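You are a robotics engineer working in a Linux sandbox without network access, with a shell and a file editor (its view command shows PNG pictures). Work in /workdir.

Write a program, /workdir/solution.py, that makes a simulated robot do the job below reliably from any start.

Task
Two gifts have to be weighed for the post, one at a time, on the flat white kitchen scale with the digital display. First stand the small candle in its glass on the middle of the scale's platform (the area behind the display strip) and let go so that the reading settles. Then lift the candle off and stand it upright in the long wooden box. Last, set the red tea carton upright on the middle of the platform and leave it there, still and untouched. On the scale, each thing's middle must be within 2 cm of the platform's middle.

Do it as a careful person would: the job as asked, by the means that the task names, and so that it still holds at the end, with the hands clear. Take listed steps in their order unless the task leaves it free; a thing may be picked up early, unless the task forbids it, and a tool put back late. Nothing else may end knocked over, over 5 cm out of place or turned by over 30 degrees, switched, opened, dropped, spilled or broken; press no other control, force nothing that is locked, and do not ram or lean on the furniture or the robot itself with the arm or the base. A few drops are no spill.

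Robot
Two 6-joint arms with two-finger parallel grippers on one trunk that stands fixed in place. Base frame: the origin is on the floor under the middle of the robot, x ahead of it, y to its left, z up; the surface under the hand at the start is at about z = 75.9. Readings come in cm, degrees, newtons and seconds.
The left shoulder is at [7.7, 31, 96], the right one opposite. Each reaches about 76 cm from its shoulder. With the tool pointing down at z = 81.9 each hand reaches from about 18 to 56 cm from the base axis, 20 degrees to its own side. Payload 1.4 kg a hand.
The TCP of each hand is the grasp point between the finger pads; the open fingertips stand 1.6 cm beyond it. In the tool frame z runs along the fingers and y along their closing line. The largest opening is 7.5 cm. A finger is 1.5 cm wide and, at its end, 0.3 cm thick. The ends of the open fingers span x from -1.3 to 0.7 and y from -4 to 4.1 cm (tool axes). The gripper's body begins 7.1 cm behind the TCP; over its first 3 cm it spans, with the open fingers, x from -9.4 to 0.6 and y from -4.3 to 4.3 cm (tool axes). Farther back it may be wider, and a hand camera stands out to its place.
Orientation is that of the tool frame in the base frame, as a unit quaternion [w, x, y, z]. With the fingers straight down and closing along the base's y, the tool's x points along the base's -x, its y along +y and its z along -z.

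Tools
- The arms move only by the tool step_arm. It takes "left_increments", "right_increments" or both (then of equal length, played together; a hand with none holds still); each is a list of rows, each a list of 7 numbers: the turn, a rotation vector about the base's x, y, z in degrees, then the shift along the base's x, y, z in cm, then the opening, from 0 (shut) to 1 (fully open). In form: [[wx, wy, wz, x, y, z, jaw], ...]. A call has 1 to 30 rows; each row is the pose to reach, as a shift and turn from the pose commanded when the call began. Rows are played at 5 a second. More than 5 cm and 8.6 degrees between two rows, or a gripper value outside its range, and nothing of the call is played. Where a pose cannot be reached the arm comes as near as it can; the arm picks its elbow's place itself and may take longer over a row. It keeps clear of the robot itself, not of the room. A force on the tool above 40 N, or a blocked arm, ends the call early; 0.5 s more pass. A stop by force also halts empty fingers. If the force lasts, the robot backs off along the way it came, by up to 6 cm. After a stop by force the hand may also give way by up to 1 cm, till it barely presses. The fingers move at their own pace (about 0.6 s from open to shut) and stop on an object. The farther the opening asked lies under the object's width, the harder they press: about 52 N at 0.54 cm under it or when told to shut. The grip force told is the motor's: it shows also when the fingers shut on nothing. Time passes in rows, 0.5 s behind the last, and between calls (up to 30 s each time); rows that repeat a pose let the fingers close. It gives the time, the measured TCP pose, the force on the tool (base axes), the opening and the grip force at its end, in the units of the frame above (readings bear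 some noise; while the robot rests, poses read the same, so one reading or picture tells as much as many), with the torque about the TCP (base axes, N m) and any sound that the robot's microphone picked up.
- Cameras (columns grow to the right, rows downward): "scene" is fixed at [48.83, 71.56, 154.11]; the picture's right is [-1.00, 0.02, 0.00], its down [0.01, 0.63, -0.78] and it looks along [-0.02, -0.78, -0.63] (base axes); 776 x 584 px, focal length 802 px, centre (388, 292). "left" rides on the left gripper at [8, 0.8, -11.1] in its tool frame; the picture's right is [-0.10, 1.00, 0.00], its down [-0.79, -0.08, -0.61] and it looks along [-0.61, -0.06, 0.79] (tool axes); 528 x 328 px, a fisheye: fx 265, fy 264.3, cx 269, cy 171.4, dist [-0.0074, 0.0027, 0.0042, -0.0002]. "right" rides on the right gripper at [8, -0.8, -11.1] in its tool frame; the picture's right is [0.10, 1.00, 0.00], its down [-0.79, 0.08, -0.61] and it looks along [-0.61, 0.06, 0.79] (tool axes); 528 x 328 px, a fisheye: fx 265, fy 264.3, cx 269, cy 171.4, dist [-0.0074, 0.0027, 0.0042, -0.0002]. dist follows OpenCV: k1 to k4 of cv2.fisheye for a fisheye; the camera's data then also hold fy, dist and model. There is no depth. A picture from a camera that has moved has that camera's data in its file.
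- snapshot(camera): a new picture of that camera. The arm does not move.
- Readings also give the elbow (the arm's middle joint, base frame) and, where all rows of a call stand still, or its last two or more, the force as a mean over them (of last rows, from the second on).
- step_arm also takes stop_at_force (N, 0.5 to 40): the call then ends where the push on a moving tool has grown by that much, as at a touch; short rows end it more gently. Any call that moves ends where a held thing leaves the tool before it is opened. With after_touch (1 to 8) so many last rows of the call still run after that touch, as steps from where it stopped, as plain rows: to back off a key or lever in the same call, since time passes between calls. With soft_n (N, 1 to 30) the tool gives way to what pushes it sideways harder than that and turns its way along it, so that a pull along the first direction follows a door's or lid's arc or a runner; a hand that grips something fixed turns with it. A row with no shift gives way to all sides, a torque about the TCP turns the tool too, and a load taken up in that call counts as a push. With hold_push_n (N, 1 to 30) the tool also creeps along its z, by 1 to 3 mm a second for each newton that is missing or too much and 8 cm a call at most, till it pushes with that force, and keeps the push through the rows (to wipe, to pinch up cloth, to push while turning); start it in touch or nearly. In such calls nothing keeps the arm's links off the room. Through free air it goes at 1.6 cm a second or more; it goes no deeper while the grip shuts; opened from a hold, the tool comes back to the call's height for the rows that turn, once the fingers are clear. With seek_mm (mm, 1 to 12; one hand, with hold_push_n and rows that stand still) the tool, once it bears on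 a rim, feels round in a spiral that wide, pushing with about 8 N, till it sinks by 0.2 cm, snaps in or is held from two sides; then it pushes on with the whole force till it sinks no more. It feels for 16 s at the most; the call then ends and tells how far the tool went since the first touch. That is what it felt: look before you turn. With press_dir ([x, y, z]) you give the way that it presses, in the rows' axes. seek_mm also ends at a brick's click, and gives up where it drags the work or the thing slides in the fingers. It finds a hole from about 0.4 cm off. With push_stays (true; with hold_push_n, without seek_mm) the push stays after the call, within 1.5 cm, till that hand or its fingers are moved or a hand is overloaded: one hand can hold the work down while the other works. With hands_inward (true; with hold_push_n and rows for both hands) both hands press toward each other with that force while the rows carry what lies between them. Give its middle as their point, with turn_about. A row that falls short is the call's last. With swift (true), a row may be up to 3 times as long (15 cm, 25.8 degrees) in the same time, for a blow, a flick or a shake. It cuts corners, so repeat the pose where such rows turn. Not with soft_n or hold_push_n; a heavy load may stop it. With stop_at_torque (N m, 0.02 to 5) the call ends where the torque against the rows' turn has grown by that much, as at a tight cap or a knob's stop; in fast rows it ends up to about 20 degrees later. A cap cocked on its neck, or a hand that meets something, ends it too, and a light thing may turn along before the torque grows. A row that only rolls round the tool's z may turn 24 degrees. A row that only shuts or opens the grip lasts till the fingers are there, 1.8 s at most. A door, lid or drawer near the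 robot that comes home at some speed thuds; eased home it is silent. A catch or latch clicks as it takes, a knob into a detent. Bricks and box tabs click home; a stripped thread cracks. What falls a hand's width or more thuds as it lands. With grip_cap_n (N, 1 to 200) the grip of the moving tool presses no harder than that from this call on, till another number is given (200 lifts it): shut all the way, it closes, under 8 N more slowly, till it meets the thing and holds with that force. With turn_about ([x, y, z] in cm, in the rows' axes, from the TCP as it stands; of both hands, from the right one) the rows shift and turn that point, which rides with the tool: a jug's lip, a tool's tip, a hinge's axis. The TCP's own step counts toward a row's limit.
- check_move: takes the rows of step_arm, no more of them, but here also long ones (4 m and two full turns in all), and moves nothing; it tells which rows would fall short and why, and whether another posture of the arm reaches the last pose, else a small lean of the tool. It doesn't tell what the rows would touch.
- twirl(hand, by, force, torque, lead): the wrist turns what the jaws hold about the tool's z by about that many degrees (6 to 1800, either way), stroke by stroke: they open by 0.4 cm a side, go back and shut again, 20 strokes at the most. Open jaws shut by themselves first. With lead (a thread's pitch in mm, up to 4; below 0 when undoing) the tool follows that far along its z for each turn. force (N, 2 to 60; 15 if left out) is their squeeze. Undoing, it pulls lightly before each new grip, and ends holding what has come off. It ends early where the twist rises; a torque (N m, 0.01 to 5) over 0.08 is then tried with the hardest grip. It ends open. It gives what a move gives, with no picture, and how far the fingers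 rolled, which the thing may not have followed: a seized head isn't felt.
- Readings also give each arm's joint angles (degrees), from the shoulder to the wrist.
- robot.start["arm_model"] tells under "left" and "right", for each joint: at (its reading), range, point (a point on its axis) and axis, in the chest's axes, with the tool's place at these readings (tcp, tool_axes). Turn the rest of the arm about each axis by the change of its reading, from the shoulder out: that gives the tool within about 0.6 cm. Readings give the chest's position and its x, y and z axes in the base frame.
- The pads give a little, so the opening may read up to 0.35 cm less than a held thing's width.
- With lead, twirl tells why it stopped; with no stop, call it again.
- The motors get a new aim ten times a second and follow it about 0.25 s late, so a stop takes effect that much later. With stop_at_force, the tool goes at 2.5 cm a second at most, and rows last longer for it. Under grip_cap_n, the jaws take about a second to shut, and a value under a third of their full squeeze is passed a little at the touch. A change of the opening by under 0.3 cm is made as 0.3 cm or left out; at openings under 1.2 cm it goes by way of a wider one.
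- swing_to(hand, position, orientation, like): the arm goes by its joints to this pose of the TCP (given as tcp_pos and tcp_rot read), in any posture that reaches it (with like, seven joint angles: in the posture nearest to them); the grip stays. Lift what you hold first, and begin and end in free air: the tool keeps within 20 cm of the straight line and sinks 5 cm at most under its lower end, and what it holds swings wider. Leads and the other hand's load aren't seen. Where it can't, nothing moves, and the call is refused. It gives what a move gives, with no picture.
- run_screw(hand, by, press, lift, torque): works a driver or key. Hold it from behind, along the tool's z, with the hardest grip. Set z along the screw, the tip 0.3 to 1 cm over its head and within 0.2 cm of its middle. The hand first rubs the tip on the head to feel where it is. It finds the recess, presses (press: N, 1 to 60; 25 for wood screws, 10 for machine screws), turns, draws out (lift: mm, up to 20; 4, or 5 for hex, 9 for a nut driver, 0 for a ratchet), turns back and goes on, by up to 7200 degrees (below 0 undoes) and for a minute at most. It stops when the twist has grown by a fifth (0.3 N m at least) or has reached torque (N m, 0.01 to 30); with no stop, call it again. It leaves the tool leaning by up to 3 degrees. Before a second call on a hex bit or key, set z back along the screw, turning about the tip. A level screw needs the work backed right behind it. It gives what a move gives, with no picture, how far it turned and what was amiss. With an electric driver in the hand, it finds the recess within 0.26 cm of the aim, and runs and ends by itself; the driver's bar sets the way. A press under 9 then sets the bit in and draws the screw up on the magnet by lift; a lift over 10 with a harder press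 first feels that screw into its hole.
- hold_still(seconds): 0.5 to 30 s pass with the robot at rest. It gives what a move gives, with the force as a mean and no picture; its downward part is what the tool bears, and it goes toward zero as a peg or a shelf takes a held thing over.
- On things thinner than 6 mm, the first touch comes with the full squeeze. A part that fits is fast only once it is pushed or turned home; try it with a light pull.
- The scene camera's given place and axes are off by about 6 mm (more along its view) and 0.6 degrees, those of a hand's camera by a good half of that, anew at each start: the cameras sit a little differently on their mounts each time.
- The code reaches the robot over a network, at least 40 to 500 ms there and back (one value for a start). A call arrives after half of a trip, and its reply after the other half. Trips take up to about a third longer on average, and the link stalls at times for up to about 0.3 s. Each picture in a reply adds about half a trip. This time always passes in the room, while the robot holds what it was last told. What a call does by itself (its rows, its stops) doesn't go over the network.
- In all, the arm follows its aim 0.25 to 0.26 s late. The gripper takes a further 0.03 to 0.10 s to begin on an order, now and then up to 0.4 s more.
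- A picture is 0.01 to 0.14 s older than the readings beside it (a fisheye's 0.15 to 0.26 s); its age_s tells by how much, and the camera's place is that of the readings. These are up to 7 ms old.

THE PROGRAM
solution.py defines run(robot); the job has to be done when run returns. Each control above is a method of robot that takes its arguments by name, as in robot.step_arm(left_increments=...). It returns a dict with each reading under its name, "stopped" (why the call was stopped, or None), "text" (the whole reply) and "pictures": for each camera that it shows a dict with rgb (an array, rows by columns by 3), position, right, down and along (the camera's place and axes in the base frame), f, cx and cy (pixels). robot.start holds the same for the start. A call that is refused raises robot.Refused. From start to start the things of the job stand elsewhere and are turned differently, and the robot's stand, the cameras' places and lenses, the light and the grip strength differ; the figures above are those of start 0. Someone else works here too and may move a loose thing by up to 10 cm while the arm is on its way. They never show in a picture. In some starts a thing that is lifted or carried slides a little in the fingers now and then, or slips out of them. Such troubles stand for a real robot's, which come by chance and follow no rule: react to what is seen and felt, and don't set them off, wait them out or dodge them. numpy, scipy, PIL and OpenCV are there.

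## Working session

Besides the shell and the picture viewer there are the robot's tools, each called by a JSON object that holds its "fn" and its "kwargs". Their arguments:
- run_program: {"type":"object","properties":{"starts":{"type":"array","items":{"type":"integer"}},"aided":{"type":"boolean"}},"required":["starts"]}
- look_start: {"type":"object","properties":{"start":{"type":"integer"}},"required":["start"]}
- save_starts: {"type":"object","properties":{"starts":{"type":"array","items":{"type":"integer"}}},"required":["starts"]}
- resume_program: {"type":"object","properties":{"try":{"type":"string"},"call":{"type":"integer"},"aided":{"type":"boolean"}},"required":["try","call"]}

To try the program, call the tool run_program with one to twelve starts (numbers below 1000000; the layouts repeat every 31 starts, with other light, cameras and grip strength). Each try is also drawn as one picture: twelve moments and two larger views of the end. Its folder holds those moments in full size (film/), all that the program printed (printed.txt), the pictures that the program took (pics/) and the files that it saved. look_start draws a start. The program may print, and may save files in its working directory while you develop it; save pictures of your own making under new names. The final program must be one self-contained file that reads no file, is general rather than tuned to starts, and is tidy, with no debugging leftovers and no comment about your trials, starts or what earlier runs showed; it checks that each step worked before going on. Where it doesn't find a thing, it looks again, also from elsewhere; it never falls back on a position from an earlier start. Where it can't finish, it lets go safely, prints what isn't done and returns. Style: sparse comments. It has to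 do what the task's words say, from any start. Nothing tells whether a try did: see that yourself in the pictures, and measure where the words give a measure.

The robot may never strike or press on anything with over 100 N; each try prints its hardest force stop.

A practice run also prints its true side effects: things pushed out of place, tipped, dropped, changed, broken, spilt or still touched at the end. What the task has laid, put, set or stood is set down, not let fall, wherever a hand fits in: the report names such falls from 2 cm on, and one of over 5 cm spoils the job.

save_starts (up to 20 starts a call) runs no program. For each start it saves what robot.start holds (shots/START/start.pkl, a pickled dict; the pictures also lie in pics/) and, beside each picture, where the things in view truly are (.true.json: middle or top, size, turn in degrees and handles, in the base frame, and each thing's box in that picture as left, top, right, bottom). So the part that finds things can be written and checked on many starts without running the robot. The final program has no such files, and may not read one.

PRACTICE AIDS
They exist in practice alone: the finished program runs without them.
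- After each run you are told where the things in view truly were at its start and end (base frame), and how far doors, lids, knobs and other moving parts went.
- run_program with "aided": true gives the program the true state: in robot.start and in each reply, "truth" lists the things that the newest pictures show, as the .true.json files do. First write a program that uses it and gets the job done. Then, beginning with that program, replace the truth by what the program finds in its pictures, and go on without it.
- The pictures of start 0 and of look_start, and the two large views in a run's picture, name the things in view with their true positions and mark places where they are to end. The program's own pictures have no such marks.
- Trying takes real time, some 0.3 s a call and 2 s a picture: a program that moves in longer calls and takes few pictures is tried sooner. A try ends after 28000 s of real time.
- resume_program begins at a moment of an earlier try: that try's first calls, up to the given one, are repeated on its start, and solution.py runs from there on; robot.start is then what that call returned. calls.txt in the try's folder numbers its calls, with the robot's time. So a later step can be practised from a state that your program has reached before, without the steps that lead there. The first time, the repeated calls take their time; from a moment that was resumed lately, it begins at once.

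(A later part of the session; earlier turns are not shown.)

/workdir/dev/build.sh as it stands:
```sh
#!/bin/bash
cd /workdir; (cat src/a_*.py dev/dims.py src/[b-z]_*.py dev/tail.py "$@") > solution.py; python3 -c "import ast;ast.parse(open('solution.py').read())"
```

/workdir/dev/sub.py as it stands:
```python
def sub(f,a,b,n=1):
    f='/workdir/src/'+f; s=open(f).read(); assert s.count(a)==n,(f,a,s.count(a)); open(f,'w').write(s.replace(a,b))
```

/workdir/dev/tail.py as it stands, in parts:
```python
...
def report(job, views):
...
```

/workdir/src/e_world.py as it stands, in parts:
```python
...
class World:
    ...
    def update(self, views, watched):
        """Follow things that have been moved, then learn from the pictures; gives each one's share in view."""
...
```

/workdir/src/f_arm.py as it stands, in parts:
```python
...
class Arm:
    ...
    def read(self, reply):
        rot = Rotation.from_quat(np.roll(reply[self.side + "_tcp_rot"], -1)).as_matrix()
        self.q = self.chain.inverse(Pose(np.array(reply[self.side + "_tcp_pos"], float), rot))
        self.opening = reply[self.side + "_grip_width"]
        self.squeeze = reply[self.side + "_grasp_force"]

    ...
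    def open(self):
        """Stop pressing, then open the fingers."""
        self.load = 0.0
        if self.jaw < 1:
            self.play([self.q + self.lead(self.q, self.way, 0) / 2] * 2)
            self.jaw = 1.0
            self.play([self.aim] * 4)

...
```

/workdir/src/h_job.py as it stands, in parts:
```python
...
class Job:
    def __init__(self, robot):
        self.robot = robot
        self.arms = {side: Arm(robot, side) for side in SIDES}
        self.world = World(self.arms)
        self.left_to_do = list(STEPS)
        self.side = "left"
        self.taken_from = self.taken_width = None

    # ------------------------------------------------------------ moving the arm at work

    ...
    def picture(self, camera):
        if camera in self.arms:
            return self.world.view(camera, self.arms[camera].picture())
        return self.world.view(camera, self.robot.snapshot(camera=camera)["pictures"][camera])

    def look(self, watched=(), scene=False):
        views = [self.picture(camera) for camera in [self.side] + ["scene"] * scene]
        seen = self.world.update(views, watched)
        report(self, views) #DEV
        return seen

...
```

```bash
cd /workdir && cat src/a_geometry.py dev/dims.py src/b_shapes.py src/c_camera.py src/d_kin.py
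```

```text
"""Weigh the candle, stand it in the wooden box, then leave the tea carton on the scale.

Lengths are in cm and angles in degrees, in the robot's base frame. Things are found by fitting
their outlines to the pictures; the same fits calibrate the cameras and the arms' joints.
"""
import copy
import itertools
from contextlib import suppress
from dataclasses import dataclass

import cv2
import numpy as np
from scipy.spatial.transform import Rotation

TABLE = 76.0
UP = np.array([0.0, 0.0, 1.0])
SIDES = {"left": 1, "right": -1}
FULL_OPENING = 7.5


class Setback(Exception):
    """The present attempt has gone wrong and has to be made again."""


class NoWay(Setback):
    """Nothing can be planned from what is known now."""


# ---------------------------------------------------------------- geometry

def length(v):
    return np.sqrt(np.sum(np.square(v), axis=-1))


def unit(v):
    v = np.asarray(v, float)
    return v / (length(v)[..., None] + 1e-12)


def turn(rotvec):
    return cv2.Rodrigues(np.radians(np.asarray(rotvec, float)))[0]


def turn_between(start, end):
    return Rotation.from_matrix(end @ start.T).as_rotvec(degrees=True)


def about_z(angle):
    c, s = np.cos(np.radians(angle)), np.sin(np.radians(angle))
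    return np.array([[c, -s, 0], [s, c, 0], [0, 0, 1]])


def bearing(v):
    return float(np.degrees(np.arctan2(v[1], v[0])))


def wrap(angle, period=360):
    return (angle + period / 2) % period - period / 2


def square_grid(reach, step):
    ticks = np.arange(-(reach // step), reach // step + 1) * step
    return np.array(list(itertools.product(ticks, ticks)))


@dataclass
class Pose:
    pos: np.ndarray
    rot: np.ndarray

    def __matmul__(self, other):
        return Pose(self.pos + self.rot @ other.pos, self.rot @ other.rot)

    def inverse(self):
        return Pose(-self.pos @ self.rot, self.rot.T)

    def place(self, points):
        return np.asarray(points, float) @ self.rot.T + self.pos

    def local(self, points):
        return (np.asarray(points, float) - self.pos) @ self.rot

    def shifted(self, by):
        return Pose(self.pos + by, self.rot)

    def at_height(self, z):
        return self.shifted(UP * (z - self.pos[2]))

    def toward(self, other, share):
        return Pose(self.pos + share * (other.pos - self.pos),
                    turn(share * turn_between(self.rot, other.rot)) @ self.rot)


def upright(x, y, z, yaw=0.0):
    return Pose(np.array([x, y, z], float), about_z(yaw))


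def tool_pose(pos, yaw, pitch):
    """Fingers raised by pitch from straight down, toward the bearing yaw; closing line level."""
    return Pose(np.array(pos, float), about_z(yaw) @ turn([0, 180 - pitch, 0]))


@dataclass(frozen=True)
class Block:
    """An upright solid with rounded corners, in its thing's frame."""
    half_x: float
    half_y: float
    corner: float
    low: float
    high: float
    x: float = 0.0
    y: float = 0.0

    def least_half(self):
        return min(self.half_x, self.half_y)

    def beside(self, p):
        """Level distance from the block's sides, below 0 inside them."""
        dx = np.abs(p[..., 0] - self.x) - self.half_x + self.corner
        dy = np.abs(p[..., 1] - self.y) - self.half_y + self.corner
        return np.hypot(np.maximum(dx, 0), np.maximum(dy, 0)) + np.minimum(np.maximum(dx, dy), 0) - self.corner

    def distance(self, p):
        side, over = self.beside(p), np.maximum(p[..., 2] - self.high, self.low - p[..., 2])
        return np.hypot(np.maximum(side, 0), np.maximum(over, 0)) + np.minimum(np.maximum(side, over), 0)

    def surface(self):
        """Points all over the block."""
        points = np.array([(self.x + x * self.half_x, self.y + y * self.half_y, z) for x, y in square_grid(1, 0.5)
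                           for z in np.linspace(self.low, self.high, 3)])
        points[:, :2] -= unit(points[:, :2]) * np.maximum(self.beside(points), 0)[:, None]
        return points

    def crossed(self, points, eye):
        """Whether the line from each point to the eye passes through the block."""
        middle = np.array([self.x, self.y, (self.low + self.high) / 2])
        half = np.array([self.half_x, self.half_y, (self.high - self.low) / 2])
        ray = eye - points + 1e-9
        a, b = (middle - half - points) / ray, (middle + half - points) / ray
        enter, leave = np.maximum(np.minimum(a, b).max(1), 0), np.minimum(np.maximum(a, b).min(1), 1)
        within = enter[:, None] + np.outer(leave - enter, np.linspace(0, 1, 7))
        return (enter < leave) & (self.beside(points[:, None] + within[..., None] * ray[:, None]).min(1) < 0.01)


def drum(radius, low, high):
    return Block(radius, radius, radius, low, high)


D=dict(sz=1.588,sx=8.524,sy=11.058,sr=2.202,dy=-8.621,dw=2.983,dh=1.149,oz=0.628,ox=21.300,oy=14.233,bx=12.833,by=6.856,bz=9.033,t0x=6.799,t0y=3.125,t1x=6.714,t1y=3.041,t1z=4.211,t2x=6.355,t2y=2.534,t2z=7.918,w0r=3.047,w1r=3.161,w0=0.214,w1=4.118,cr=1.995,c0=6.733,c1=8.318,lr=3.692,l0=0.100,l1=3.032,h0r=6.176,h0=15.148,h1r=4.380,h1=25.865,nx=5.715,ny=1.503,nz=13.519,f0=-0.059,f1=-0.022,f2=0.052,gz=1.560,g0=0.330,g1=0.330,g2=0.660,g3=1.659)
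# ---------------------------------------------------------------- what the things look like
# An outline has one row per edge point: place, direction, a point on its inner side, and the
# Lab colour direction in which the inner side differs from the outer (zeros: any).

ANY = (0, 0, 0)
WHITER = (1.0, 0, -0.7)
DARKER = (-1.0, 0, 0)
LIGHTER = (1.0, 0, 0)
GREENER = (-0.5, -1.0, 0.7)
REDDER = (0, 1.0, 0)
YELLOWER = (0, 0.2, 1.0)
WAXIER = (0, 0.8, 1.5)
BLUER = (0.2, -0.8, -1.2)


def edge_rows(points, directions, inside, tint):
    rows = np.empty((len(points), 12))
    rows[:, :3], rows[:, 3:6], rows[:, 6:9], rows[:, 9:] = points, unit(directions), inside, tint
    return rows


def placed_rows(pose, rows):
    return np.c_[pose.place(rows[:, :3]), rows[:, 3:6] @ pose.rot.T, pose.place(rows[:, 6:9]), rows[:, 9:]]


def line(a, b, inside, tint, step=0.8):
    a, b = np.array(a, float), np.array(b, float)
    count = max(2, round(length(b - a) / step))
    return edge_rows(a + np.outer((np.arange(count) + 0.5) / count, b - a), b - a, inside, tint)


def arc(centre, rx, ry, start, end, count, inside, tint):
    a = np.radians(start + (end - start) * (np.arange(count) + 0.5) / count)
    return edge_rows(np.c_[rx * np.cos(a), ry * np.sin(a), 0 * a] + centre,
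                     np.c_[-rx * np.sin(a), ry * np.cos(a), 0 * a], inside, tint)


def panel(centre, half_x, half_y, corner, tint, step=0.8):
    parts = []
    for k in range(4):
        rot = about_z(90 * k)
        out, wide = (half_x, half_y) if k % 2 == 0 else (half_y, half_x)
        parts.append(line(centre + rot @ [out, corner - wide, 0], centre + rot @ [out, wide - corner, 0],
                          centre, tint, step))
        if corner:
            parts.append(arc(centre + rot @ [out - corner, wide - corner, 0], corner, corner,
                             90 * k, 90 * k + 90, 4, centre, tint))
    return np.vstack(parts)


def prism(eye, rings, tint, near_top=ANY, far_top=ANY, foot=(None, None), step=0.8):
    """Edges in view of a stack of rectangles, each (half length, half width, height)."""
    v = np.array([[[x, y, z], [-x, y, z], [-x, -y, z], [x, -y, z]] for x, y, z in rings])
    normals = np.cross(np.roll(v, -1, 1)[:-1] - v[:-1], v[1:] - v[:-1])
    facing = np.sum(normals * (eye - v[:-1]), -1) > 0
    middle = v.mean((0, 1))
    parts = []
    for i in range(4):
        j = (i + 1) % 4
        if facing[0, i]:
            parts.append(line(v[0, i], v[0, j], v[1].mean(0), foot[i % 2] or tint, step))
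        if facing[-1, i]:
            parts.append(line(v[-1, i], v[-1, j], (v[-2, i] + v[-2, j]) / 2, near_top, step))
        elif eye[2] > v[-1, 0, 2]:
            parts.append(line(v[-1, i], v[-1, j], middle, far_top, step))
        for k in range(len(v) - 1):
            if facing[k, i] != facing[k, i - 1]:
                parts.append(line(v[k, i], v[k + 1, i], middle, tint, step))
            if k and facing[k, i] != facing[k - 1, i]:
                parts.append(line(v[k, i], v[k, j], middle, tint, step))
    return np.vstack(parts) if parts else np.empty((0, 12))


def cone(eye, low, high, tint, crease=None, count=10):
    """Silhouette of a round solid between two rings, each (radius, height)."""
    (r0, z0), (r1, z1) = low, high
    radius_at_eye = r0 + (r1 - r0) * (eye[2] - z0) / (z1 - z0)
    half = np.degrees(np.arccos(np.clip(radius_at_eye / (length(eye[:2]) + 1e-6), -0.97, 0.97)))
    near = bearing(eye)
    middle = UP * (z0 + z1) / 2
    parts = [arc(UP * z0, r0, r0, near - half, near + half, count, middle, tint)]
    if eye[2] > z1:
        parts.append(arc(UP * z1, r1, r1, near + half, near + 360 - half, count, middle, tint))
    if eye[2] <= z1 or crease:
        inside, side_tint = (middle, tint) if eye[2] <= z1 else (UP * z1, crease)
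        parts.append(arc(UP * z1, r1, r1, near - half, near + half, count, inside, side_tint))
    for angle in (near - half, near + half):
        out = about_z(angle)[:, 0]
        parts.append(line(out * r0 + UP * z0, out * r1 + UP * z1, middle, tint, 5 / count))
    return np.vstack(parts)


SCALE_HEIGHT = 1.8
PLATFORM_MIDDLE = (0, 1.8, SCALE_HEIGHT)
BOX_FLOOR, BOX_HEIGHT, BOX_INSIDE = 0.7, 9.0, (12.3, 6.3)
TRAY_HEIGHT, TRAY_AXES = 0.8, (21.3, 14.2)
CANDLE_RADIUS, CANDLE_HEIGHT = 3.5, 6.6
CARTON_WIDTH, CARTON_HEIGHT = 6.6, 7.8
SCALE_FACE = np.vstack([panel(UP * D['sz'], D['sx'], D['sy'], D['sr'], WHITER),
                        panel(np.array([0, D['dy'], 1.8]), D['dw'], D['dh'], 0, GREENER, 0.6),
                        arc([5.5, -8.6, 2.0], 0.95, 0.95, 0, 360, 12, [5.5, -8.6, 2.0], DARKER)])
TRAY_EDGE = arc(UP * D['oz'], D['ox'], D['oy'], 0, 360, 64, UP * 0.7, BLUER)


def box_outline(eye):
    return prism(eye, [(D['bx'], D['by'], 0), (D['bx'], D['by'], D['bz'])], YELLOWER, far_top=YELLOWER, step=1.0)


def carton_outline(eye):
    return prism(eye, [(D['t0x'], D['t0y'], 0), (D['t1x'], D['t1y'], D['t1z']), (D['t2x'], D['t2y'], D['t2z'])], REDDER, near_top=REDDER,
                 foot=(REDDER, ANY), step=0.6)


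def candle_outline(eye):
    return cone(eye, (D['w0r'], D['w0']), (D['w1r'], D['w1']), WAXIER, crease=LIGHTER, count=12)


def shaker_outline(eye):
    return cone(eye, (D['cr'], D['c0']), (D['cr'], D['c1']), DARKER, count=8)


def lamp_outline(eye):
    return np.vstack([cone(eye, (D['lr'], D['l0']), (0.6, D['l1']), WAXIER),
                      cone(eye, (D['h0r'], D['h0']), (D['h1r'], D['h1']), WHITER, count=6)])


def napkins_outline(eye):
    parts = [prism(eye, [(D['nx'], D['ny'], 0.6), (D['nx'], D['ny'], D['nz'])], ANY)]
    if abs(eye[1]) > 4:
        y = np.sign(eye[1]) * 2.3
        plate = [(-4.9, y, 0.2), (-3.4, y, 8.6), (-2, y, 10), (2, y, 10), (3.4, y, 8.6), (4.9, y, 0.2)]
        parts += [line(a, b, (0, y, 5), ANY) for a, b in zip(plate, plate[1:])]
    return np.vstack(parts)


def finger_outline(opening):
    """The fingers' silhouette in their own camera, from the pad's far edge over the tip to the back."""
    knots = np.array([(-2.8, D['f0'], -1.9), (-0.75, D['f1'], 1.2), (0.35, D['f2'], D['gz']), (0.35, D['g0'], D['gz']),
                      (0.65, D['g1'], 0.1), (0.65, D['g2'], -1.65), (0.65, D['g3'], -4.0)]) + [0, opening / 2, 0]
    parts = []
    for points in (knots, knots * [1, -1, 1]):
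        inside = points[3] - [0, 0, 2.5] + np.sign(points[3, 1]) * np.array([0, 0.1, 0])
        parts += [line(a, b, inside, DARKER, length(b - a) / 6) for a, b in zip(points, points[1:])]
    return np.vstack(parts)


@dataclass(frozen=True)
class Kind:
    outline: object
    blocks: tuple
    period: int = 0
    least_fit: float = 0.35
    least_evidence: float = 0.2
    misfit: float = 0.06
    colour: str = ""
    colour_at: tuple = (0, 0, 0)
    colour_spread: tuple = (1.5, 1.5, 1.5)


BOX_WALLS = tuple(Block(13, 0.35, 0, 0, BOX_HEIGHT, y=y) for y in (-6.65, 6.65)) + \
    tuple(Block(0.35, 7, 0, 0, BOX_HEIGHT, x=x) for x in (-12.65, 12.65))
BOX_HULL = Block(13, 7, 0, 0, BOX_HEIGHT)
FINGERS = Kind(finger_outline, (), least_fit=0.6, misfit=0.02)
SHAKER = Kind(shaker_outline, (drum(2.4, 0, 8.5),), least_fit=0.4, least_evidence=0.3, misfit=0.15,
              colour="black", colour_at=(0, 0, 7.7), colour_spread=(1, 1, 0.3))
KINDS = {
    "scale": Kind(lambda eye: SCALE_FACE, (Block(8.5, 11, 2, 0, SCALE_HEIGHT),), 360,
                  colour="white", colour_at=(0, 0, SCALE_HEIGHT), colour_spread=(5, 5, 0)),
    "box": Kind(box_outline, BOX_WALLS + (Block(13, 7, 0, 0, BOX_FLOOR),), 180, least_fit=0.4, misfit=0.08,
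                colour="wood", colour_at=(0, 0, 5), colour_spread=(4, 4, 3)),
    "carton": Kind(carton_outline, (Block(7, 3.3, 0, 0, CARTON_HEIGHT),), 180, least_fit=0.4, misfit=0.08,
                   colour="red", colour_at=(0, 0, 3), colour_spread=(3, 3, 2)),
    "tray": Kind(lambda eye: TRAY_EDGE, (Block(*TRAY_AXES, 14, 0, TRAY_HEIGHT),), 180, least_evidence=0.12, misfit=0.1),
    "lamp": Kind(lamp_outline, (drum(6, 15, 26), drum(0.6, 0, 16), drum(4, 0, 2.5)), least_fit=0.3, misfit=0.25,
                 colour="white", colour_at=(0, 0, 21), colour_spread=(3, 3, 3)),
    "shaker": SHAKER,
    "second shaker": SHAKER,
    "napkins": Kind(napkins_outline, (Block(5.9, 1.7, 0.7, 0, 13.9), Block(5, 2.4, 0, 0, 10)), 180, misfit=0.25,
                    colour="white", colour_at=(0, 0, 8), colour_spread=(1, 1, 4)),
    "candle": Kind(candle_outline, (drum(CANDLE_RADIUS, 0, CANDLE_HEIGHT),), least_fit=0.3, least_evidence=0.25,
                   misfit=0.05, colour="wax", colour_at=(0, 0, 2.5)),
}
SUPPORTS = (("tray", TRAY_AXES, 2, TRAY_HEIGHT), ("scale", (8.5, 11), 20, SCALE_HEIGHT), ("box", BOX_INSIDE, 20, BOX_FLOOR))


def may_overlap(one, other):
    """Whether one of two things may stand on the other."""
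    flat = {one, other} & {"tray", "scale", "box"}
    gifts = {one, other} & {"candle", "carton"}
    return len(flat) == 1 and ("tray" in flat or bool(gifts))


# ---------------------------------------------------------------- pictures

def sample(image, uv):
    flat = np.asarray(uv, np.float32).reshape(-1, 2)
    padded = np.vstack([flat, np.zeros((512 - len(flat) % 512, 2), np.float32)]).reshape(-1, 512, 2)
    values = cv2.remap(image, padded, None, cv2.INTER_LINEAR, borderMode=cv2.BORDER_CONSTANT)
    return values.reshape(-1, *image.shape[2:])[:len(flat)].reshape(*np.shape(uv)[:-1], *image.shape[2:])


class View:
    """A picture, the camera's pose, and which of its pixels the robot leaves free."""

    def __init__(self, name, picture):
        self.name = name
        self.rgb = np.asarray(picture["rgb"], np.uint8)
        self.lab = cv2.cvtColor(self.rgb.astype(np.float32) / 255, cv2.COLOR_RGB2Lab)
        u, _, vt = np.linalg.svd(np.c_[picture["right"], picture["down"], picture["along"]])
        self.given = self.pose = Pose(np.array(picture["position"], float), u @ vt)
        self.focal = np.array([picture["f"], picture.get("fy", picture["f"])])
        self.centre = np.array([picture["cx"], picture["cy"]]) - 0.5
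        self.lens = np.r_[picture["dist"][::-1], 1] if picture.get("model") == "fisheye" else None
        self.free = np.zeros(self.rgb.shape[:2], np.uint8)
        self.free[3:-3, 3:-3] = 1
        if self.lens is not None:
            rows, cols = np.indices(self.free.shape)
            self.free[np.hypot(cols - self.centre[0], rows - self.centre[1]) > 0.98 * self.focal[0]] = 0
        self.cache = {}

    def posed(self, pose):
        other = copy.copy(self)
        other.pose = pose
        return other

    def project(self, points):
        q = self.pose.local(points)
        if self.lens is None:
            return q[..., :2] / np.maximum(q[..., 2:], 1e-2) * self.focal + self.centre
        off_axis = length(q[..., :2]) + 1e-9
        angle = np.arctan2(off_axis, q[..., 2])
        bent = angle * np.polyval(self.lens, np.minimum(angle, 1.5) ** 2)
        return q[..., :2] * (bent / off_axis)[..., None] * self.focal + self.centre

    def slopes(self, points):
        """Pixels per cm along each base axis: points by 2 by 3."""
        uv = self.project(points)
        return np.stack([(self.project(points + 0.01 * e) - uv) / 0.01 for e in np.eye(3)], -1)

    def pixels_per_cm(self, point):
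        return self.focal[0] / length(point - self.pose.pos)

    def cover(self, mask, corners, margin=0):
        """Clear the pixels of a convex solid."""
        corners = corners[self.pose.local(corners)[:, 2] > 0.5]
        if len(corners) > 2:
            hull = cv2.convexHull(np.clip(self.project(corners), -4000, 4000).round().astype(np.int32))
            cv2.fillConvexPoly(mask, hull, 0)
            if margin:
                cv2.polylines(mask, [hull], True, 0, 2 * margin)

    def edges(self, rows):
        """Pixels and outward normals of an outline."""
        uv = self.project(rows[:, :3])
        along = unit(self.project(rows[:, :3] + 0.05 * rows[:, 3:6]) - uv)
        normal = np.c_[-along[:, 1], along[:, 0]]
        normal[np.sum(normal * (uv - self.project(rows[:, 6:9])), -1) < 0] *= -1
        return uv, normal

    def contrast(self, uv, normal, tint, blur):
        """Height of the colour step across each edge point, in Lab units."""
        blur = float(np.clip(2 ** (round(2 * np.log2(blur)) / 2), 1, 11))
        if blur not in self.cache:
            soft = cv2.GaussianBlur(self.lab, (0, 0), blur) * (blur * 2.5 / 8)
            self.cache[blur] = cv2.Sobel(soft, -1, 1, 0), cv2.Sobel(soft, -1, 0, 1)
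        gx, gy = (sample(g, uv) for g in self.cache[blur])
        nx, ny = normal[..., :1].astype(np.float32), normal[..., 1:].astype(np.float32)
        across, along = gx * nx + gy * ny, gy * nx - gx * ny
        tint = tint.astype(np.float32)
        signed = -np.sum(across * tint, -1) - np.abs(np.sum(along * tint, -1))
        return np.maximum(np.where(tint.any(-1), signed, length(across) - length(along)), 0)

    def colour(self, name):
        """Mask of the pixels that may have this colour."""
        if name not in self.cache:
            light, a, b = cv2.split(cv2.GaussianBlur(self.lab, (0, 0), 1.5))
            chroma, hue = np.hypot(a, b), np.degrees(np.arctan2(b, a))
            self.cache[name] = {
                "white": (light > 45) & (chroma < 22),
                "wood": (chroma > 20) & (hue > 50) & (hue < 108),
                "red": (chroma > 25) & (hue > 10) & (hue < 52),
                "wax": (light > 30) & (chroma > 7) & (chroma < 55) & (hue > 40) & (hue < 115),
                "black": light < 50,
            }[name].astype(np.float32)
        return self.cache[name]


def sureness(contrast):
    return contrast / (contrast + 6)


# ---------------------------------------------------------------- the arms' build

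LEAST_BEND = 17.5  # a straighter elbow lets the hand sag and sway


class Chain:
    """Kinematics of one arm, from the robot's own arm model."""

    def __init__(self, start, side):
        model = start["arm_model"][side]
        chest = Pose(np.array(start["chest position"], float), np.array(start["chest axes"], float).T)
        self.joints = [i for i, axis in enumerate(model["axis"]) if any(axis)]
        self.at = np.array(model["at"])[self.joints]
        self.low, self.high = np.array(model["range"])[self.joints].T
        self.axes = unit(np.array(model["axis"])[self.joints] @ chest.rot.T)
        self.points = chest.place(np.array(model["point"])[self.joints])
        u, _, vt = np.linalg.svd(np.array(model["tool_axes"]).T)
        self.tool = chest @ Pose(np.array(model["tcp"], float), u @ vt)

        tool, _, p = self.frames([0, 0, 90, 0, 90, 0])
        self.base = np.array([*p[0, :2], p[1, 2]])
        self.sign = np.sign(self.axes[0, 2])
        self.shoulder_out, self.upper_arm = p[1, 0] - p[0, 0], p[2, 2] - p[1, 2]
        forearm = (p[3] - p[2])[::2]
        self.forearm, self.forearm_kink = length(forearm), np.radians(bearing(forearm))
        self.wrist_link = p[4, 0] - p[3, 0]
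        self.wrist = tool.local(p[3] + [self.wrist_link, 0, 0])

    def frames(self, q):
        """Tool pose, joint axes and a point on each axis."""
        moved = Pose(np.zeros(3), np.eye(3))
        axes, points = [], []
        for axis, point, angle in zip(self.axes, self.points, q - self.at):
            axes.append(moved.rot @ axis)
            points.append(moved.place(point))
            rot = turn(axis * angle)
            moved = moved @ Pose(point - rot @ point, rot)
        return moved @ self.tool, np.array(axes), np.array(points)

    def forward(self, q):
        return self.frames(q)[0]

    def inverse(self, pose):
        """Joint angles with the elbow up."""
        wrist = pose.place(self.wrist) - self.base
        azimuth = np.arctan2(wrist[1], wrist[0])
        out = np.array([np.cos(azimuth), np.sin(azimuth), 0])
        across = np.array([-out[1], out[0], 0])
        x, _, z = pose.rot.T
        dip = np.arctan2(z @ out, z[2]) % (2 * np.pi)
        r = wrist @ out - self.shoulder_out - self.wrist_link * np.sin(dip)
        h = wrist[2] - self.wrist_link * np.cos(dip)
        a, b = self.upper_arm, self.forearm
        elbow = np.arccos(np.clip((r * r + h * h - a * a - b * b) / (2 * a * b), -1, 1))
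        shoulder = np.arctan2(r, h) - np.arctan2(b * np.sin(elbow), a + b * np.cos(elbow))
        elbow += self.forearm_kink
        unrolled = np.cos(dip) * out - np.sin(dip) * UP
        roll = np.arctan2(-unrolled @ pose.rot[:, 1], unrolled @ x)
        swing = np.arcsin(np.clip(z @ across, -1, 1))
        q = [self.sign * azimuth, shoulder, elbow, dip - shoulder - elbow,
             np.pi / 2 - self.sign * swing, self.sign * roll]
        return np.degrees(q)

    def room(self, q):
        """Degrees left to the nearest joint limit."""
        return min((q - self.low).min(), (self.high - q).min())

    def bend(self, q):
        return max(q[2] - np.degrees(self.forearm_kink), 0)

    def slack(self, q):
        """Reach left before the elbow is straight."""
        return (self.upper_arm + self.forearm) * (1 - np.cos(np.radians(self.bend(q) / 2)))

    def within_limits(self, q):
        """The nearest joint angles in range, with the elbow short of straight."""
        too_straight = max(np.degrees(self.forearm_kink) + LEAST_BEND - q[2], 0)
        return np.clip(q + too_straight * np.array([0, -0.5, 1, -0.5, 0, 0]), self.low + 0.3, self.high - 0.3)

    def can_follow(self, path):
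        return all(self.room(q) > 1 and self.slack(q) > 0.3 for q in path)


# A finger by slices along the tool's z: (z, x of its far edge, thickness there, thickness at its back).
FINGER = np.array([(1.6, -0.7, 0.3, 0.3), (0, -1.9, 0.5, 0.5), (-2, -3.6, 0.9, 1.0), (-3.5, -5.4, 1.1, 1.6),
                   (-4.6, -7.5, 1.3, 2.0), (-5.1, -9.4, 1.5, 2.3), (-6.3, -9.4, 1.5, 2.5)])
FINGER_BACK = 0.65


def finger_slice(z, opening, sign):
    far, thin, thick = (np.interp(-z, -FINGER[:, 0], FINGER[:, k]) for k in (1, 2, 3))
    return np.array([(x, sign * (opening / 2 + y), z)
                     for x, y in ((FINGER_BACK, 0), (far, 0), (FINGER_BACK, thick), (far, thin))])


def hand_solids(opening):
    """Corners of the hand's convex parts, in the tool frame."""
    solids = [np.vstack([finger_slice(z, opening, sign) for z in pair])
              for sign in (-1, 1) for pair in zip(FINGER[:, 0], FINGER[1:, 0])]
    wide = max(4.4, opening / 2 + 2.5)
    solids += [np.array(list(itertools.product((x0, x1), (-y, y), (z0, z1)))) for x0, x1, y, z0, z1 in
               ((-9.4, 0.65, wide, -7.0, -6.2), (-9.4, 0.65, 4.4, -8.5, -7), (-7.3, -1.5, 2.9, -24, -7),
                (-13.5, -7, 3.6, -20.5, -13), (-2, 8, 0.8, -12.5, -10.8), (7.1, 10.1, 1.8, -13.4, -10.4))]
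    return solids


def hand_balls(opening):
    """The hand as balls (x, y, z, radius) in the tool frame."""
    balls = []
    for z, sign in itertools.product(np.linspace(1.6, -6.3, 11), (-1, 1)):
        corners = finger_slice(z, opening, sign)
        for back, far in (corners[:2], corners[2:]):
            balls += [(*point, 0) for point in np.linspace(back, far, 2 + int(-far[0] / 2))]
    balls += itertools.product((0.6, -4.4, -9.4), np.linspace(-4.3, 4.3, 7), (-6.2, -8), [0])
    balls += [(-4.4, 0, z, 2.9) for z in np.arange(-10, -19, -2.0)] + [(-10, 0, -16.6, 4.5)]
    balls += [(x, 0, -11.6, 1.0) for x in np.arange(-1, 8, 1.2)] + [(8.6, y, -11.9, 1.6) for y in (-0.6, 0.6)]
    return np.array(balls, float)
```

```bash
cd /workdir && cat src/f_arm.py src/g_plan.py dev/tail.py; cat /tmp/drop.py; cat dev/s.sh dev/ev.py
```

```text
# ---------------------------------------------------------------- driving the soft joints

STIFFNESS = np.array([80.0, 80, 80, 10, 10, 10])  # N m per radian
FRICTION_LAG = np.array([0.2, 0.2, 0.6, 0.42, 0.3, 0.3])
SHOULDER_LAG_PER_CM = 0.0135
RESIDUAL_LIMIT = np.array([0.4, 0.8, 0.9, 1.2, 0.6, 0.6])
LEARNING_RATE = 0.4
MAX_ROWS = 30


class Arm:
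    """One arm, driven in joint readings; its aim leads by what friction and load hold back."""

    def __init__(self, robot, side):
        self.robot, self.side = robot, side
        self.chain = Chain(robot.start, side)
        self.read(robot.start)
        self.camera_at = self.chain.forward(self.q).local(robot.start["pictures"][side]["position"])
        self.lose_aim()
        self.jaw = 1.0
        self.load = 0.0
        self.residual = {-1: np.zeros(6), 1: np.zeros(6)}

    def read(self, reply):
        rot = Rotation.from_quat(np.roll(reply[self.side + "_tcp_rot"], -1)).as_matrix()
        self.q = self.chain.inverse(Pose(np.array(reply[self.side + "_tcp_pos"], float), rot))
        self.opening = reply[self.side + "_grip_width"]
        self.squeeze = reply[self.side + "_grasp_force"]

    def lose_aim(self):
        """At the start and after a stop, the commanded pose is known only to lie near the measured one."""
        self.aim, self.way = self.q, np.zeros(6)
        self.aim_doubts = [0.75, 0.45, 0.3]

    def lead(self, q, way, load):
        """How far the aim has to lie beyond joints that move this way under this load."""
        tool, axes, points = self.chain.frames(q)
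        torque = np.sum(axes * np.cross(tool.pos - points, UP * load), -1) / 100
        lag = FRICTION_LAG + SHOULDER_LAG_PER_CM * length((points[4] - points[1])[:2]) * (np.arange(6) == 1)
        return np.degrees(torque / STIFFNESS) + way * lag + sum((way == w) * self.residual[w] for w in (-1, 1))

    def play(self, aims, **options):
        """Send joint aims as rows, with rows put in between where two lie too far apart."""
        poses = [self.chain.forward(self.aim)]
        for aim in aims:
            last, pose = poses[-1], self.chain.forward(aim)
            count = int(max(length(pose.pos - last.pos) / 4.8, length(turn_between(last.rot, pose.rot)) / 8.3)) + 1
            poses += [last.toward(pose, (k + 1) / count) for k in range(count)]
        for first in range(0, len(poses) - 1, MAX_ROWS):
            origin, *part = poses[first:first + MAX_ROWS + 1]
            rows = [[*turn_between(origin.rot, p.rot).tolist(), *(p.pos - origin.pos).tolist(), self.jaw] for p in part]
            try:
                reply = self.robot.step_arm(**{self.side + "_increments": rows}, **options)
            except self.robot.Refused as refusal:
                raise Setback(f"a move was refused: {refusal}") from refusal
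            self.read(reply)
            self.aim = self.chain.inverse(part[-1])
            fell_short = length(part[-1].pos - origin.pos) > 1 and any("out of reach" in key for key in reply)
            if reply["stopped"] or fell_short:
                self.lose_aim()
                note("STOPPED", reply["text"]) #DEV
                raise Setback(reply["stopped"] or "the arm fell short")

    def follow(self, path, load=None, in_touch=False):
        """Go through these joint readings, taking up or giving away load on the way."""
        loads = np.linspace(self.load, self.load if load is None else load, min(len(path), 3) + 1)[1:]
        way, driven = self.way.copy(), np.zeros(6, bool)
        idle_lead = self.aim - self.q - self.lead(self.q, way, self.load)
        turning_point, aims = self.q.copy(), []
        for i, q in enumerate(path):
            moves = np.abs(q - turning_point) > 0.03
            way[moves], turning_point[moves] = np.sign(q - turning_point)[moves], q[moves]
            driven |= moves
            self.load = loads[min(i, len(loads) - 1)]
            aims.append(self.chain.within_limits(q + self.lead(q, way, self.load) + idle_lead * ~driven))
        self.way = way
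        self.play(aims + aims[-1:])
        missed = self.aim - self.q - self.lead(self.q, way, self.load)
        note(f"  follow {self.side} n={len(path)} miss", self.chain.forward(self.q).pos - self.chain.forward(path[-1]).pos, way * driven, missed, self.opening) #DEV
        if not in_touch:
            self.learn(missed * driven)

    def learn(self, missed):
        """Put a miss down to the aim while that is in doubt, and else to friction."""
        doubt = self.aim_doubts.pop(0) if self.aim_doubts else 0
        self.aim = self.aim - doubt * missed
        for way, residual in self.residual.items():
            residual += LEARNING_RATE * (1 - doubt) * missed * (self.way == way)
            np.clip(residual, -RESIDUAL_LIMIT, RESIDUAL_LIMIT, out=residual)

    def correct(self, shift):
        """Shift the tool a little by the three stiff joints alone."""
        tool, axes, points = self.chain.frames(self.q)
        slopes = np.radians(np.cross(axes, tool.pos - points))[:3].T
        change = np.linalg.solve(slopes.T @ slopes + 0.003 * np.eye(3), slopes.T @ shift)
        self.follow([self.q + np.r_[change, 0, 0, 0]])

    def shut(self, force):
        self.jaw = 0.0
        self.play([self.aim] * 4, grip_cap_n=force)

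    def open(self):
        """Stop pressing, then open the fingers."""
        self.load = 0.0
        if self.jaw < 1:
            self.play([self.q + self.lead(self.q, self.way, 0) / 2] * 2)
            self.jaw = 1.0
            self.play([self.aim] * 4)

    def picture(self):
        """A picture of the hand's camera, taken once the arm has stopped swaying."""
        for _ in range(4):
            picture = self.robot.snapshot(camera=self.side)["pictures"][self.side]
            if length(self.chain.forward(self.q).place(self.camera_at) - picture["position"]) < 0.2:
                break
            note("SWAY") #DEV
            self.read(self.robot.hold_still(seconds=1))
        return picture


# ---------------------------------------------------------------- planning

STAND = Block(16, 43, 0, TABLE, 86.5)
ARM_FOOT = drum(4, -10, 4)
APPROACH = 11.0
LEAST_SLACK, LEAST_ROOM, LEAST_CLEARANCE = 0.65, 2.5, -0.4
TUCK_RADIUS, TUCK_HEIGHT = 27, 103
HEIGHT_COST, CLIMB_COST, LENGTH_COST = 0.15, 0.4, 0.7


@dataclass(frozen=True)
class Gift:
    weight: float
    squeeze: float
    widths: tuple
    holds: tuple  # where the TCP may be, best first: (height, distance short of the middle)


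GIFTS = {"candle": Gift(2.2, 40, (5.5, 7.3), ((4.4, 0), (5.2, 0), (5.2, 0.6))),
         "carton": Gift(0.6, 8, (4.8, 7.0), ((4.8, 0),))}


@dataclass
class Stop:
    """A tool pose at a thing, and the way from there into the free."""
    pose: Pose
    away: np.ndarray
    cost: float

    def backed(self, distance):
        return self.pose.shifted(self.away * distance)


@dataclass
class Grasp:
    side: str
    yaw: float
    pitch: float
    hold: tuple
    slope: float = 90

    def stop(self, name, thing):
        """The grasp on a thing as it stands now; the carton is taken across its width."""
        yaw = self.yaw + (wrap(bearing(thing.rot[:, 0]) - self.yaw, 180) if KINDS[name].period else 0)
        height, short = self.hold
        leaning = Pose(thing.pos, turn(np.degrees(np.cross(UP, thing.rot[:, 2]))))
        pose = leaning @ tool_pose(height * UP + short * way_out(yaw, 0), yaw, self.pitch)
        return Stop(pose, leaning.rot @ way_out(yaw, self.slope), 0)


def way_out(yaw, slope):
    return about_z(yaw) @ [-np.cos(np.radians(slope)), 0, np.sin(np.radians(slope))]


def heading(tool):
    return bearing(tool.rot[:, 1]) - 90


def span(start, end):
    """Length of the way between two poses, two degrees counting as a cm."""
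    return max(length(end.pos - start.pos), length(turn_between(start.rot, end.rot)) / 2)


def crowding(clearance):
    return np.maximum(2.5 - clearance, 0) ** 2


class Planner:
    """Grasps, places and routes for one arm among the things as they are known now."""

    def __init__(self, world, side):
        self.world, self.side = world, side
        self.chain = world.arms[side].chain
        self.solids = {name: [(world.pose(name), block) for block in KINDS[name].blocks]
                       for name in world.things if name not in world.holder}
        self.solids["robot"] = [(upright(0, 0, 0), STAND), (upright(*self.chain.base), ARM_FOOT)]
        self.solids["chairs"] = world.chairs
        self.hand = hand_balls(FULL_OPENING)

    def clearance(self, poses, balls, without=()):
        """Least gap to the surroundings at each pose."""
        points = np.array([pose.place(balls[:, :3]) for pose in poses])
        gap = points[..., 2] - TABLE
        middle = points.mean((0, 1))
        size = length(points - middle).max() + 8
        for pose, block in [s for name in self.solids if name not in without for s in self.solids[name]]:
            if block.distance(pose.local(middle)) < size:
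                gap = np.minimum(gap, block.distance(pose.local(points)))
        return (gap - balls[:, 3]).min(1)

    def strain(self, pose):
        """Cost of a pose for the joints; infinite where they cannot take it."""
        q = self.world.readings_for(self.side, pose)
        room, slack = self.chain.room(q), min(self.chain.slack(q), self.chain.slack(self.chain.inverse(pose)))
        if slack < LEAST_SLACK or room < LEAST_ROOM:
            return np.inf
        return 0.5 * max(2.5 - slack, 0) ** 2 + 0.03 * max(10 - room, 0) ** 2 + ((q[4] - 90) / 60) ** 2 + (q[5] / 120) ** 2

    def rate(self, name, thing, pose, yaw, slopes):
        """The best way in and out for the hand at a thing that stands at this pose."""
        best = Stop(pose, UP, np.inf), 90
        strain = self.strain(pose)
        if strain < np.inf:
            body = self.hand[self.hand[:, 2] < -5]
            for slope in slopes:
                away = way_out(yaw, slope)
                poses = [pose.shifted(away * d) for d in (0, 2, 4.5, 7.5, APPROACH)]
                gaps = self.clearance(poses, self.hand, without=[name])
                own = min(KINDS[name].blocks[0].distance(thing.local(p.place(body[:, :3]))).min() for p in poses[:3])
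                cost = strain + self.strain(poses[-1]) / 3 + crowding(gaps).mean() + crowding(gaps.min()) \
                    + crowding(own + 1) + ((slope - slopes[0]) / 60) ** 2
                if min(gaps.min(), own) > LEAST_CLEARANCE and cost < best[0].cost:
                    best = Stop(pose, away, cost), slope
        return best

    def yaws_toward(self, point, step):
        return bearing(point[:2] - self.chain.base[:2]) + np.arange(-90, 91, step)

    def grasps(self, name, pitch, hold):
        """The cheapest grasp with this pitch and hold, and its cost."""
        thing = self.world.pose(name)
        yaws = bearing(thing.rot[:, 0]) + np.array([0, 180]) if KINDS[name].period else self.yaws_toward(thing.pos, 7.5)
        best = np.inf, None
        for yaw in yaws:
            grasp = Grasp(self.side, yaw, pitch, hold)
            stop, grasp.slope = self.rate(name, thing, grasp.stop(name, thing).pose, yaw, slopes_for(pitch))
            if stop.cost < best[0]:
                best = stop.cost, grasp
        return best

    def placing(self, name, spots, held):
        """The cheapest way to stand a thing, held at this pose in the tool frame, on one of the spots."""
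        best = Stop(None, UP, np.inf)
        load = load_balls(name, held)
        pitch = bearing(-held.rot[[2, 0], 2])
        for spot, spot_cost in spots:
            for yaw in self.yaws_toward(spot, 15):
                pose = tool_pose(spot, yaw, pitch)
                pose = pose.shifted(spot - pose.place(held.pos))
                stop, _ = self.rate(name, pose @ held, pose, yaw, slopes_for(pitch))
                if stop.cost + spot_cost < best.cost:
                    above = [pose.shifted(UP * h) for h in (3, 6.5, self.height_to_clear(spot))]
                    gaps = np.minimum(self.clearance(above, self.hand, [name]), self.clearance(above, load, [name]))
                    stop.cost += spot_cost + crowding(gaps.min()) + self.strain(above[-1]) / 3
                    if gaps.min() > 0 and stop.cost < best.cost:
                        best = stop
        return best

    def can_stand(self, name, spot):
        """Whether the held thing hangs low over this spot and would stand clear of all else there."""
        thing = self.world.pose(name)
        stood = upright(*spot, bearing(thing.rot[:, 0])).shifted(0.5 * UP)
        return thing.pos[2] - spot[2] < 2.5 and self.clearance([stood], load_balls(name, upright(0, 0, 0)))[0] > 0.2

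    def height_to_clear(self, spot):
        """How high above a spot the way down begins."""
        in_box = "box" in self.solids and BOX_HULL.beside(self.world.pose("box").local(spot)) < 0
        return BOX_HEIGHT + 1.5 if in_box else 3.0

    # ------------------------------------------------------------ routes, as lists of joint readings

    def tucked(self, azimuth, pitch=20):
        pose = tool_pose([*(self.chain.base + about_z(azimuth)[:, 0] * TUCK_RADIUS)[:2], TUCK_HEIGHT], azimuth, pitch)
        return self.chain.inverse(pose)

    def straight(self, start, end):
        """Readings along a straight line between two poses."""
        count = int(span(start, end)) + 1
        return [self.world.readings_for(self.side, start.toward(end, (k + 1) / count)) for k in range(count)]

    def route_cost(self, path, balls):
        if not self.chain.can_follow(path):
            return np.inf
        poses = [self.world.tool(self.side, q) for q in path]
        gaps = np.concatenate([self.clearance(poses[i:i + 8], balls) for i in range(0, len(poses), 8)])
        if gaps.min() < min(gaps[0], gaps[-1], 0.8) - 0.5:
            return np.inf
        return crowding(gaps).sum() + 0.03 * len(path)

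    def cheapest(self, paths, balls, surcharges=0):
        """The route that keeps clearest."""
        costs = np.array([self.route_cost(path, balls) for path in paths]) + surcharges
        note("  routes", costs) #DEV
        if min(costs) == np.inf:
            raise NoWay("there is no free way for the arm")
        return paths[int(np.argmin(costs))]

    def travel(self, goal):
        """A route for the empty hand to these joint readings."""
        start, here = self.world.arms[self.side].q, self.world.tool(self.side)
        tucks = [self.tucked(self.chain.sign * q[0]) for q in (start, goal)]
        outward = unit((here.pos - self.chain.base) * (1, 1, 0))
        rises = [[]] + [self.straight(here, here.shifted(by)) for by in (6 * UP, 14 * UP, 9 * outward + 5 * UP)]
        paths = [rise + joint_line([rise[-1] if rise else start, *via, goal])
                 for rise in rises for via in ([], tucks[:1], tucks[1:], tucks)]
        return self.cheapest(paths, self.hand + [0, 0, 0, 1])

    def withdrawal(self):
        """A straight way into the free for the open hand, along the gap between its fingers."""
        here = self.world.tool(self.side)
        slopes = slopes_for(bearing(-here.rot[2, [2, 0]]))
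        ends = [here.shifted(way_out(heading(here), slope) * distance)
                for slope in slopes for distance in (APPROACH, APPROACH / 2)]
        surcharges = 15 * crowding(self.clearance(ends, self.hand) - 2) + 5 * (np.arange(len(ends)) > 0)
        return self.cheapest([self.straight(here, end) for end in ends], self.hand, surcharges)

    def skim(self, corners, balls):
        """Poses along a track, as low as keeps them clear, and what that way costs."""
        track = [a.toward(b, k / count) for a, b in zip(corners, corners[1:])
                 for count in [int(span(a, b) / 1.5) + 1] for k in range(count)]
        track = corners[:1] * 3 + track + corners[-1:] * 4
        first, last = corners[0].pos[2], corners[-1].pos[2]
        levels = min(first, last) + np.arange(19.0)
        climb = np.abs(levels[:, None] - levels)
        total, choices = 100 * np.abs(levels - first), []
        for pose in track:
            gaps = self.clearance([pose.at_height(level) for level in levels], balls)
            costs = total[:, None] + np.where(climb > 4, np.inf, CLIMB_COST * climb) \
                + (crowding(gaps) + HEIGHT_COST * (levels - levels[0])) * np.maximum(climb / 1.5, 1)
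            choices.append(costs.argmin(0))
            total = costs.min(0)
        picked = [np.argmin(total + 100 * np.abs(levels - last))]
        for choice in choices[:0:-1]:
            picked.insert(0, choice[picked[0]])
        poses = [pose.at_height(levels[k]) for pose, k in zip(track, picked)]
        return poses[1:-1], HEIGHT_COST * sum(picked) + LENGTH_COST * len(track)

    def carry(self, name, goal):
        """A low route for a held thing to this tool pose, keeping it upright."""
        here = self.world.tool(self.side)
        balls = np.vstack([self.hand, load_balls(name, here.inverse() @ self.world.pose(name))])
        paths, surcharges = [], []
        for back, aside in itertools.product((0, 5, 10), (0, -8, 8)):
            backed = here.shifted(back * way_out(heading(here), 0))
            middle = backed.toward(goal, 0.5).shifted(aside * unit(np.cross(UP, goal.pos - backed.pos)))
            poses, surcharge = self.skim([here, backed, middle, goal], balls)
            paths.append([q for a, b in zip([here, *poses], [*poses, goal]) for q in self.straight(a, b)])
            surcharges.append(surcharge)
        return self.cheapest(paths, balls, surcharges)


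def slopes_for(pitch):
    return [90 - pitch] + [slope for slope in (10, 40, 65, 90) if abs(slope - 90 + pitch) > 12]


def load_balls(name, held):
    """Points all over a held thing, in the tool frame."""
    points = KINDS[name].blocks[0].surface()
    return np.c_[held.place(points), np.zeros(len(points))]


def joint_line(corners):
    return [a + (b - a) * (k + 1) / count for a, b in zip(corners, corners[1:])
            for count in [int(np.abs(b - a).max() / 1.5) + 1] for k in range(count)]


def paced(chain, start, path, speed):
    """One reading per row along a path, at up to speed cm a row; gently at both ends and near full stretch."""
    path = np.array([start, *path])
    rows = [max(span(chain.forward(a), chain.forward(b)) / speed, abs(b[2] - a[2]) / max(chain.bend(b) / 6, 3), 1e-6)
            for a, b in zip(path, path[1:])]
    gone = np.cumsum([0, *rows])
    count = int(gone[-1]) + 3
    steps = np.minimum(np.minimum(np.arange(count) + 1, count - np.arange(count) - 0.3), 3)
    marks = np.cumsum(steps) / steps.sum() * gone[-1]
    return list(np.array([np.interp(marks, gone, column) for column in path.T]).T)


def plan_move(world, name, spots):
    """The arm and grasp that suit both where a thing stands and where it goes."""
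    options = []
    for side, pitch, (rank, hold) in itertools.product(SIDES, range(0, 76, 5), enumerate(GIFTS[name].holds)):
        cost, grasp = Planner(world, side).grasps(name, pitch, hold)
        if grasp:
            options.append((cost + ((pitch - 25) / 40) ** 2 + 0.25 * rank ** 2, grasp))
    best = np.inf, None
    for cost, grasp in sorted(options, key=lambda option: option[0]):
        if cost < best[0]:
            held = grasp.stop(name, world.pose(name)).pose.inverse() @ world.pose(name)
            total = cost + Planner(world, grasp.side).placing(name, spots, held).cost
            if total < best[0]:
                best = total, grasp
    note("plan", name, best) #DEV
    return best[1]



# ================= development only
import pickle, time, traceback, os
np.set_printoptions(precision=2, suppress=True, linewidth=200)
cv2.setNumThreads(1)
_f = open('dev.txt', 'w'); LOG = []; TRUTH = {}; PICS = [0]; NOW = [0]
NAMES = {'jar candle': 'candle', 'tea box': 'carton', 'peg box': 'box'}
def note(*a): print('[%d t%.0f]' % (len(LOG) - 1, NOW[0]), *a, file=_f, flush=True)
class Spy:
    def __init__(s, robot): s.r = robot; s.start = robot.start; s.Refused = robot.Refused; LOG.append(('start', robot.start))
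    def __getattr__(s, k):
        def call(**kw):
            r = getattr(s.r, k)(**kw); r['kw'] = kw; LOG.append((k, r)); NOW[0] = r.get('time_s', NOW[0])
            if k == 'snapshot':
                for t in r.get('truth', []):
                    if t['name'] in NAMES and 'centre' in t: TRUTH[NAMES[t['name']]] = (np.array(t['centre']), t['yaw'], t['tilt'], len(LOG) - 1)
                    if t['name'] == 'kitchen scale pan': TRUTH['scale'] = (np.array(t['top']) - about_z(t['yaw']) @ [0, 1.8, .9], t['yaw'], 0, len(LOG) - 1)
            for key in r:
                if 'sound' in key or 'heard' in key: note('SOUND', r[key])
            return r
        return call
def report(job, views):
    w = job.world
    for v in views:
        note(' view', PICS[0], v.name, ' '.join(f'{n[:6]}:{m:.2f}/{s:.1f}' for n, (m, s) in v.matches.items()))
        S = 1.5 if v.name != 'scene' else 1; im = cv2.resize(v.rgb[..., ::-1].copy(), None, fx=S, fy=S, interpolation=cv2.INTER_CUBIC)
        for n in w.things:
            p = w.pose(n); rows = KINDS[n].outline(p.local(v.pose.pos)); P = p.place(rows[:, :3])
            for u in (v.project(P[w.unhidden(v, n, P)]) + .5) * S - .5: cv2.circle(im, tuple(np.clip(np.round(u * 8), -999, 99999).astype(int).tolist()), 8, (255, 0, 0), -1, cv2.LINE_AA, 3)
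        cv2.imwrite('v%02d.jpg' % PICS[0], im); PICS[0] += 1
    for n in NEEDED:
        if n in w.things:
            p = w.pose(n); c = p.place([0, 0, {'candle': 3.3, 'carton': 3.9, 'box': 4.5, 'scale': .9}[n]])
            if n in TRUTH and TRUTH[n][3] >= len(LOG) - 3:
                t = TRUTH[n]; note('   ', n, 'true', t[0], 'tilt', t[2], 'err', c - t[0], 'yaw %.1f' % (wrap(bearing(p.rot[:, 0]) - t[1], KINDS[n].period) if KINDS[n].period else 0), w.error(n) if n in w.holder else '')
            elif not TRUTH: note('   ', n, c, 'yaw %.1f' % bearing(p.rot[:, 0]), w.error(n) if n in w.holder else '')
_run = run
def run(robot):
    t = time.process_time()
    try: _run(Spy(robot))
    except Exception: note(traceback.format_exc()); print(traceback.format_exc()[-400:])
    finally: pickle.dump(LOG, open('log.pkl', 'wb')); print('calls', len(LOG), 'cpu %.0f' % (time.process_time() - t))
import random
DROPPED = set()
_hover = Job.hover
def hover(self, name, spots):
    key = len(self.left_to_do)
    if key in DROPPED: return _hover(self, name, spots)
    DROPPED.add(key); go = self.go
    def cut(path, speed, **o):
        share = random.SystemRandom().uniform(0.1, 0.95)
        go(path[:max(1, int(len(path) * share))], speed, **o)
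        self.arm.jaw = 1.0; self.arm.play([self.arm.aim] * 4)
        r = self.robot.snapshot(camera="scene"); t = TRUTH.get(name)
        print("DROP", name, "%.2f" % share, "from", self.world.pose(name).pos.round(1), "to", t and (t[0], t[2], t[3] == len(LOG) - 1))
        raise Setback("dropped")
    self.go = cut
    try: _hover(self, name, spots)
    finally: del self.go
Job.hover = hover
#!/bin/bash
# short digest of a try
grep -vE "routes|follow|^\S+ \S+ +view|find |     (scale|box|carton|candle) |^(left|right|chest)" /workdir/runs/$1/dev.txt | cut -c1-200
exec(open('/workdir/dev/new.py').read())
def digest(run):
    L=log_of(run); last={}; print('==',run)
    notes={}
    for l in open(f'/workdir/runs/{run}/dev.txt'):
        if l.startswith('[') and any(k in l for k in ('AGAIN','MOVED','SOUND','Traceback','find scale in [\'scene\']')): notes.setdefault(int(l[1:].split()[0]),[]).append(l.split('] ',1)[1].strip()[:110])
    prev=None; held=None
    for i,(k,r) in enumerate(L):
        now={NAMES[t['name']]:t for t in r.get('truth',[]) if t['name'] in NAMES and 'centre' in t}
        w={s:r.get(s+'_grip_width') for s in SIDES}
        if w['left'] is not None:
            h=[s for s in SIDES if 4<w[s]<7.3]; was=held; held=h[0] if h else None
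        else: was=held
        for n,t in now.items():
            if n in last:
                d=np.array(t['centre'])-last[n]['centre']; dy=wrap(t['yaw']-last[n]['yaw'])
                if (length(d)>.35 or abs(dy)>4 or abs(t['tilt']-last[n]['tilt'])>2) and (not (held and was and n in GIFTS) or t['tilt']>3): print('  ',i,k,n,last[n]['centre'],'->',t['centre'],'dyaw',dy,'tilt',t['tilt'],'held' if held else '')
            last[n]=t
        if was and not held:
            pan=[t for t in r.get('truth',[]) if t['name']=='kitchen scale pan']
            for n in GIFTS:
                if n in last and pan and length(np.subtract(last[n]['centre'],pan[0]['top'])[:2])<6: print('  ',i,n,'on scale, off by %.1f'%length(np.subtract(last[n]['centre'],pan[0]['top'])[:2]))
        for x in notes.get(i,[]): print('  ',i,x)
for r in sys.argv[1:]: digest(os.path.basename(r))
```

```bash
cd /workdir && python3 - <<'E'
exec(open('dev/sub.py').read())
import inspect
print(open('dev/sub.py').read())
E
```

```text
def sub(f,a,b,n=1):
    f='/workdir/src/'+f; s=open(f).read(); assert s.count(a)==n,(f,a,s.count(a)); open(f,'w').write(s.replace(a,b))
```

```bash
cd /workdir && python3 - <<'E'
exec(open('dev/sub.py').read())
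sub('h_job.py','''        self.taken_from = self.taken_width = None

''','''        self.views = []
        self.taken_from = self.taken_width = None

''')
sub('h_job.py','''        views = [self.picture(camera) for camera in [self.side] + ["scene"] * scene]
        seen = self.world.update(views, watched)
        report(self, views) #DEV
''','''        self.views = [self.picture(camera) for camera in [self.side] + ["scene"] * scene]
        seen = self.world.update(self.views, watched)
        report(self, self.views) #DEV
''')
E
dev/build.sh /tmp/drop.py && echo ok
```

```text
ok
```

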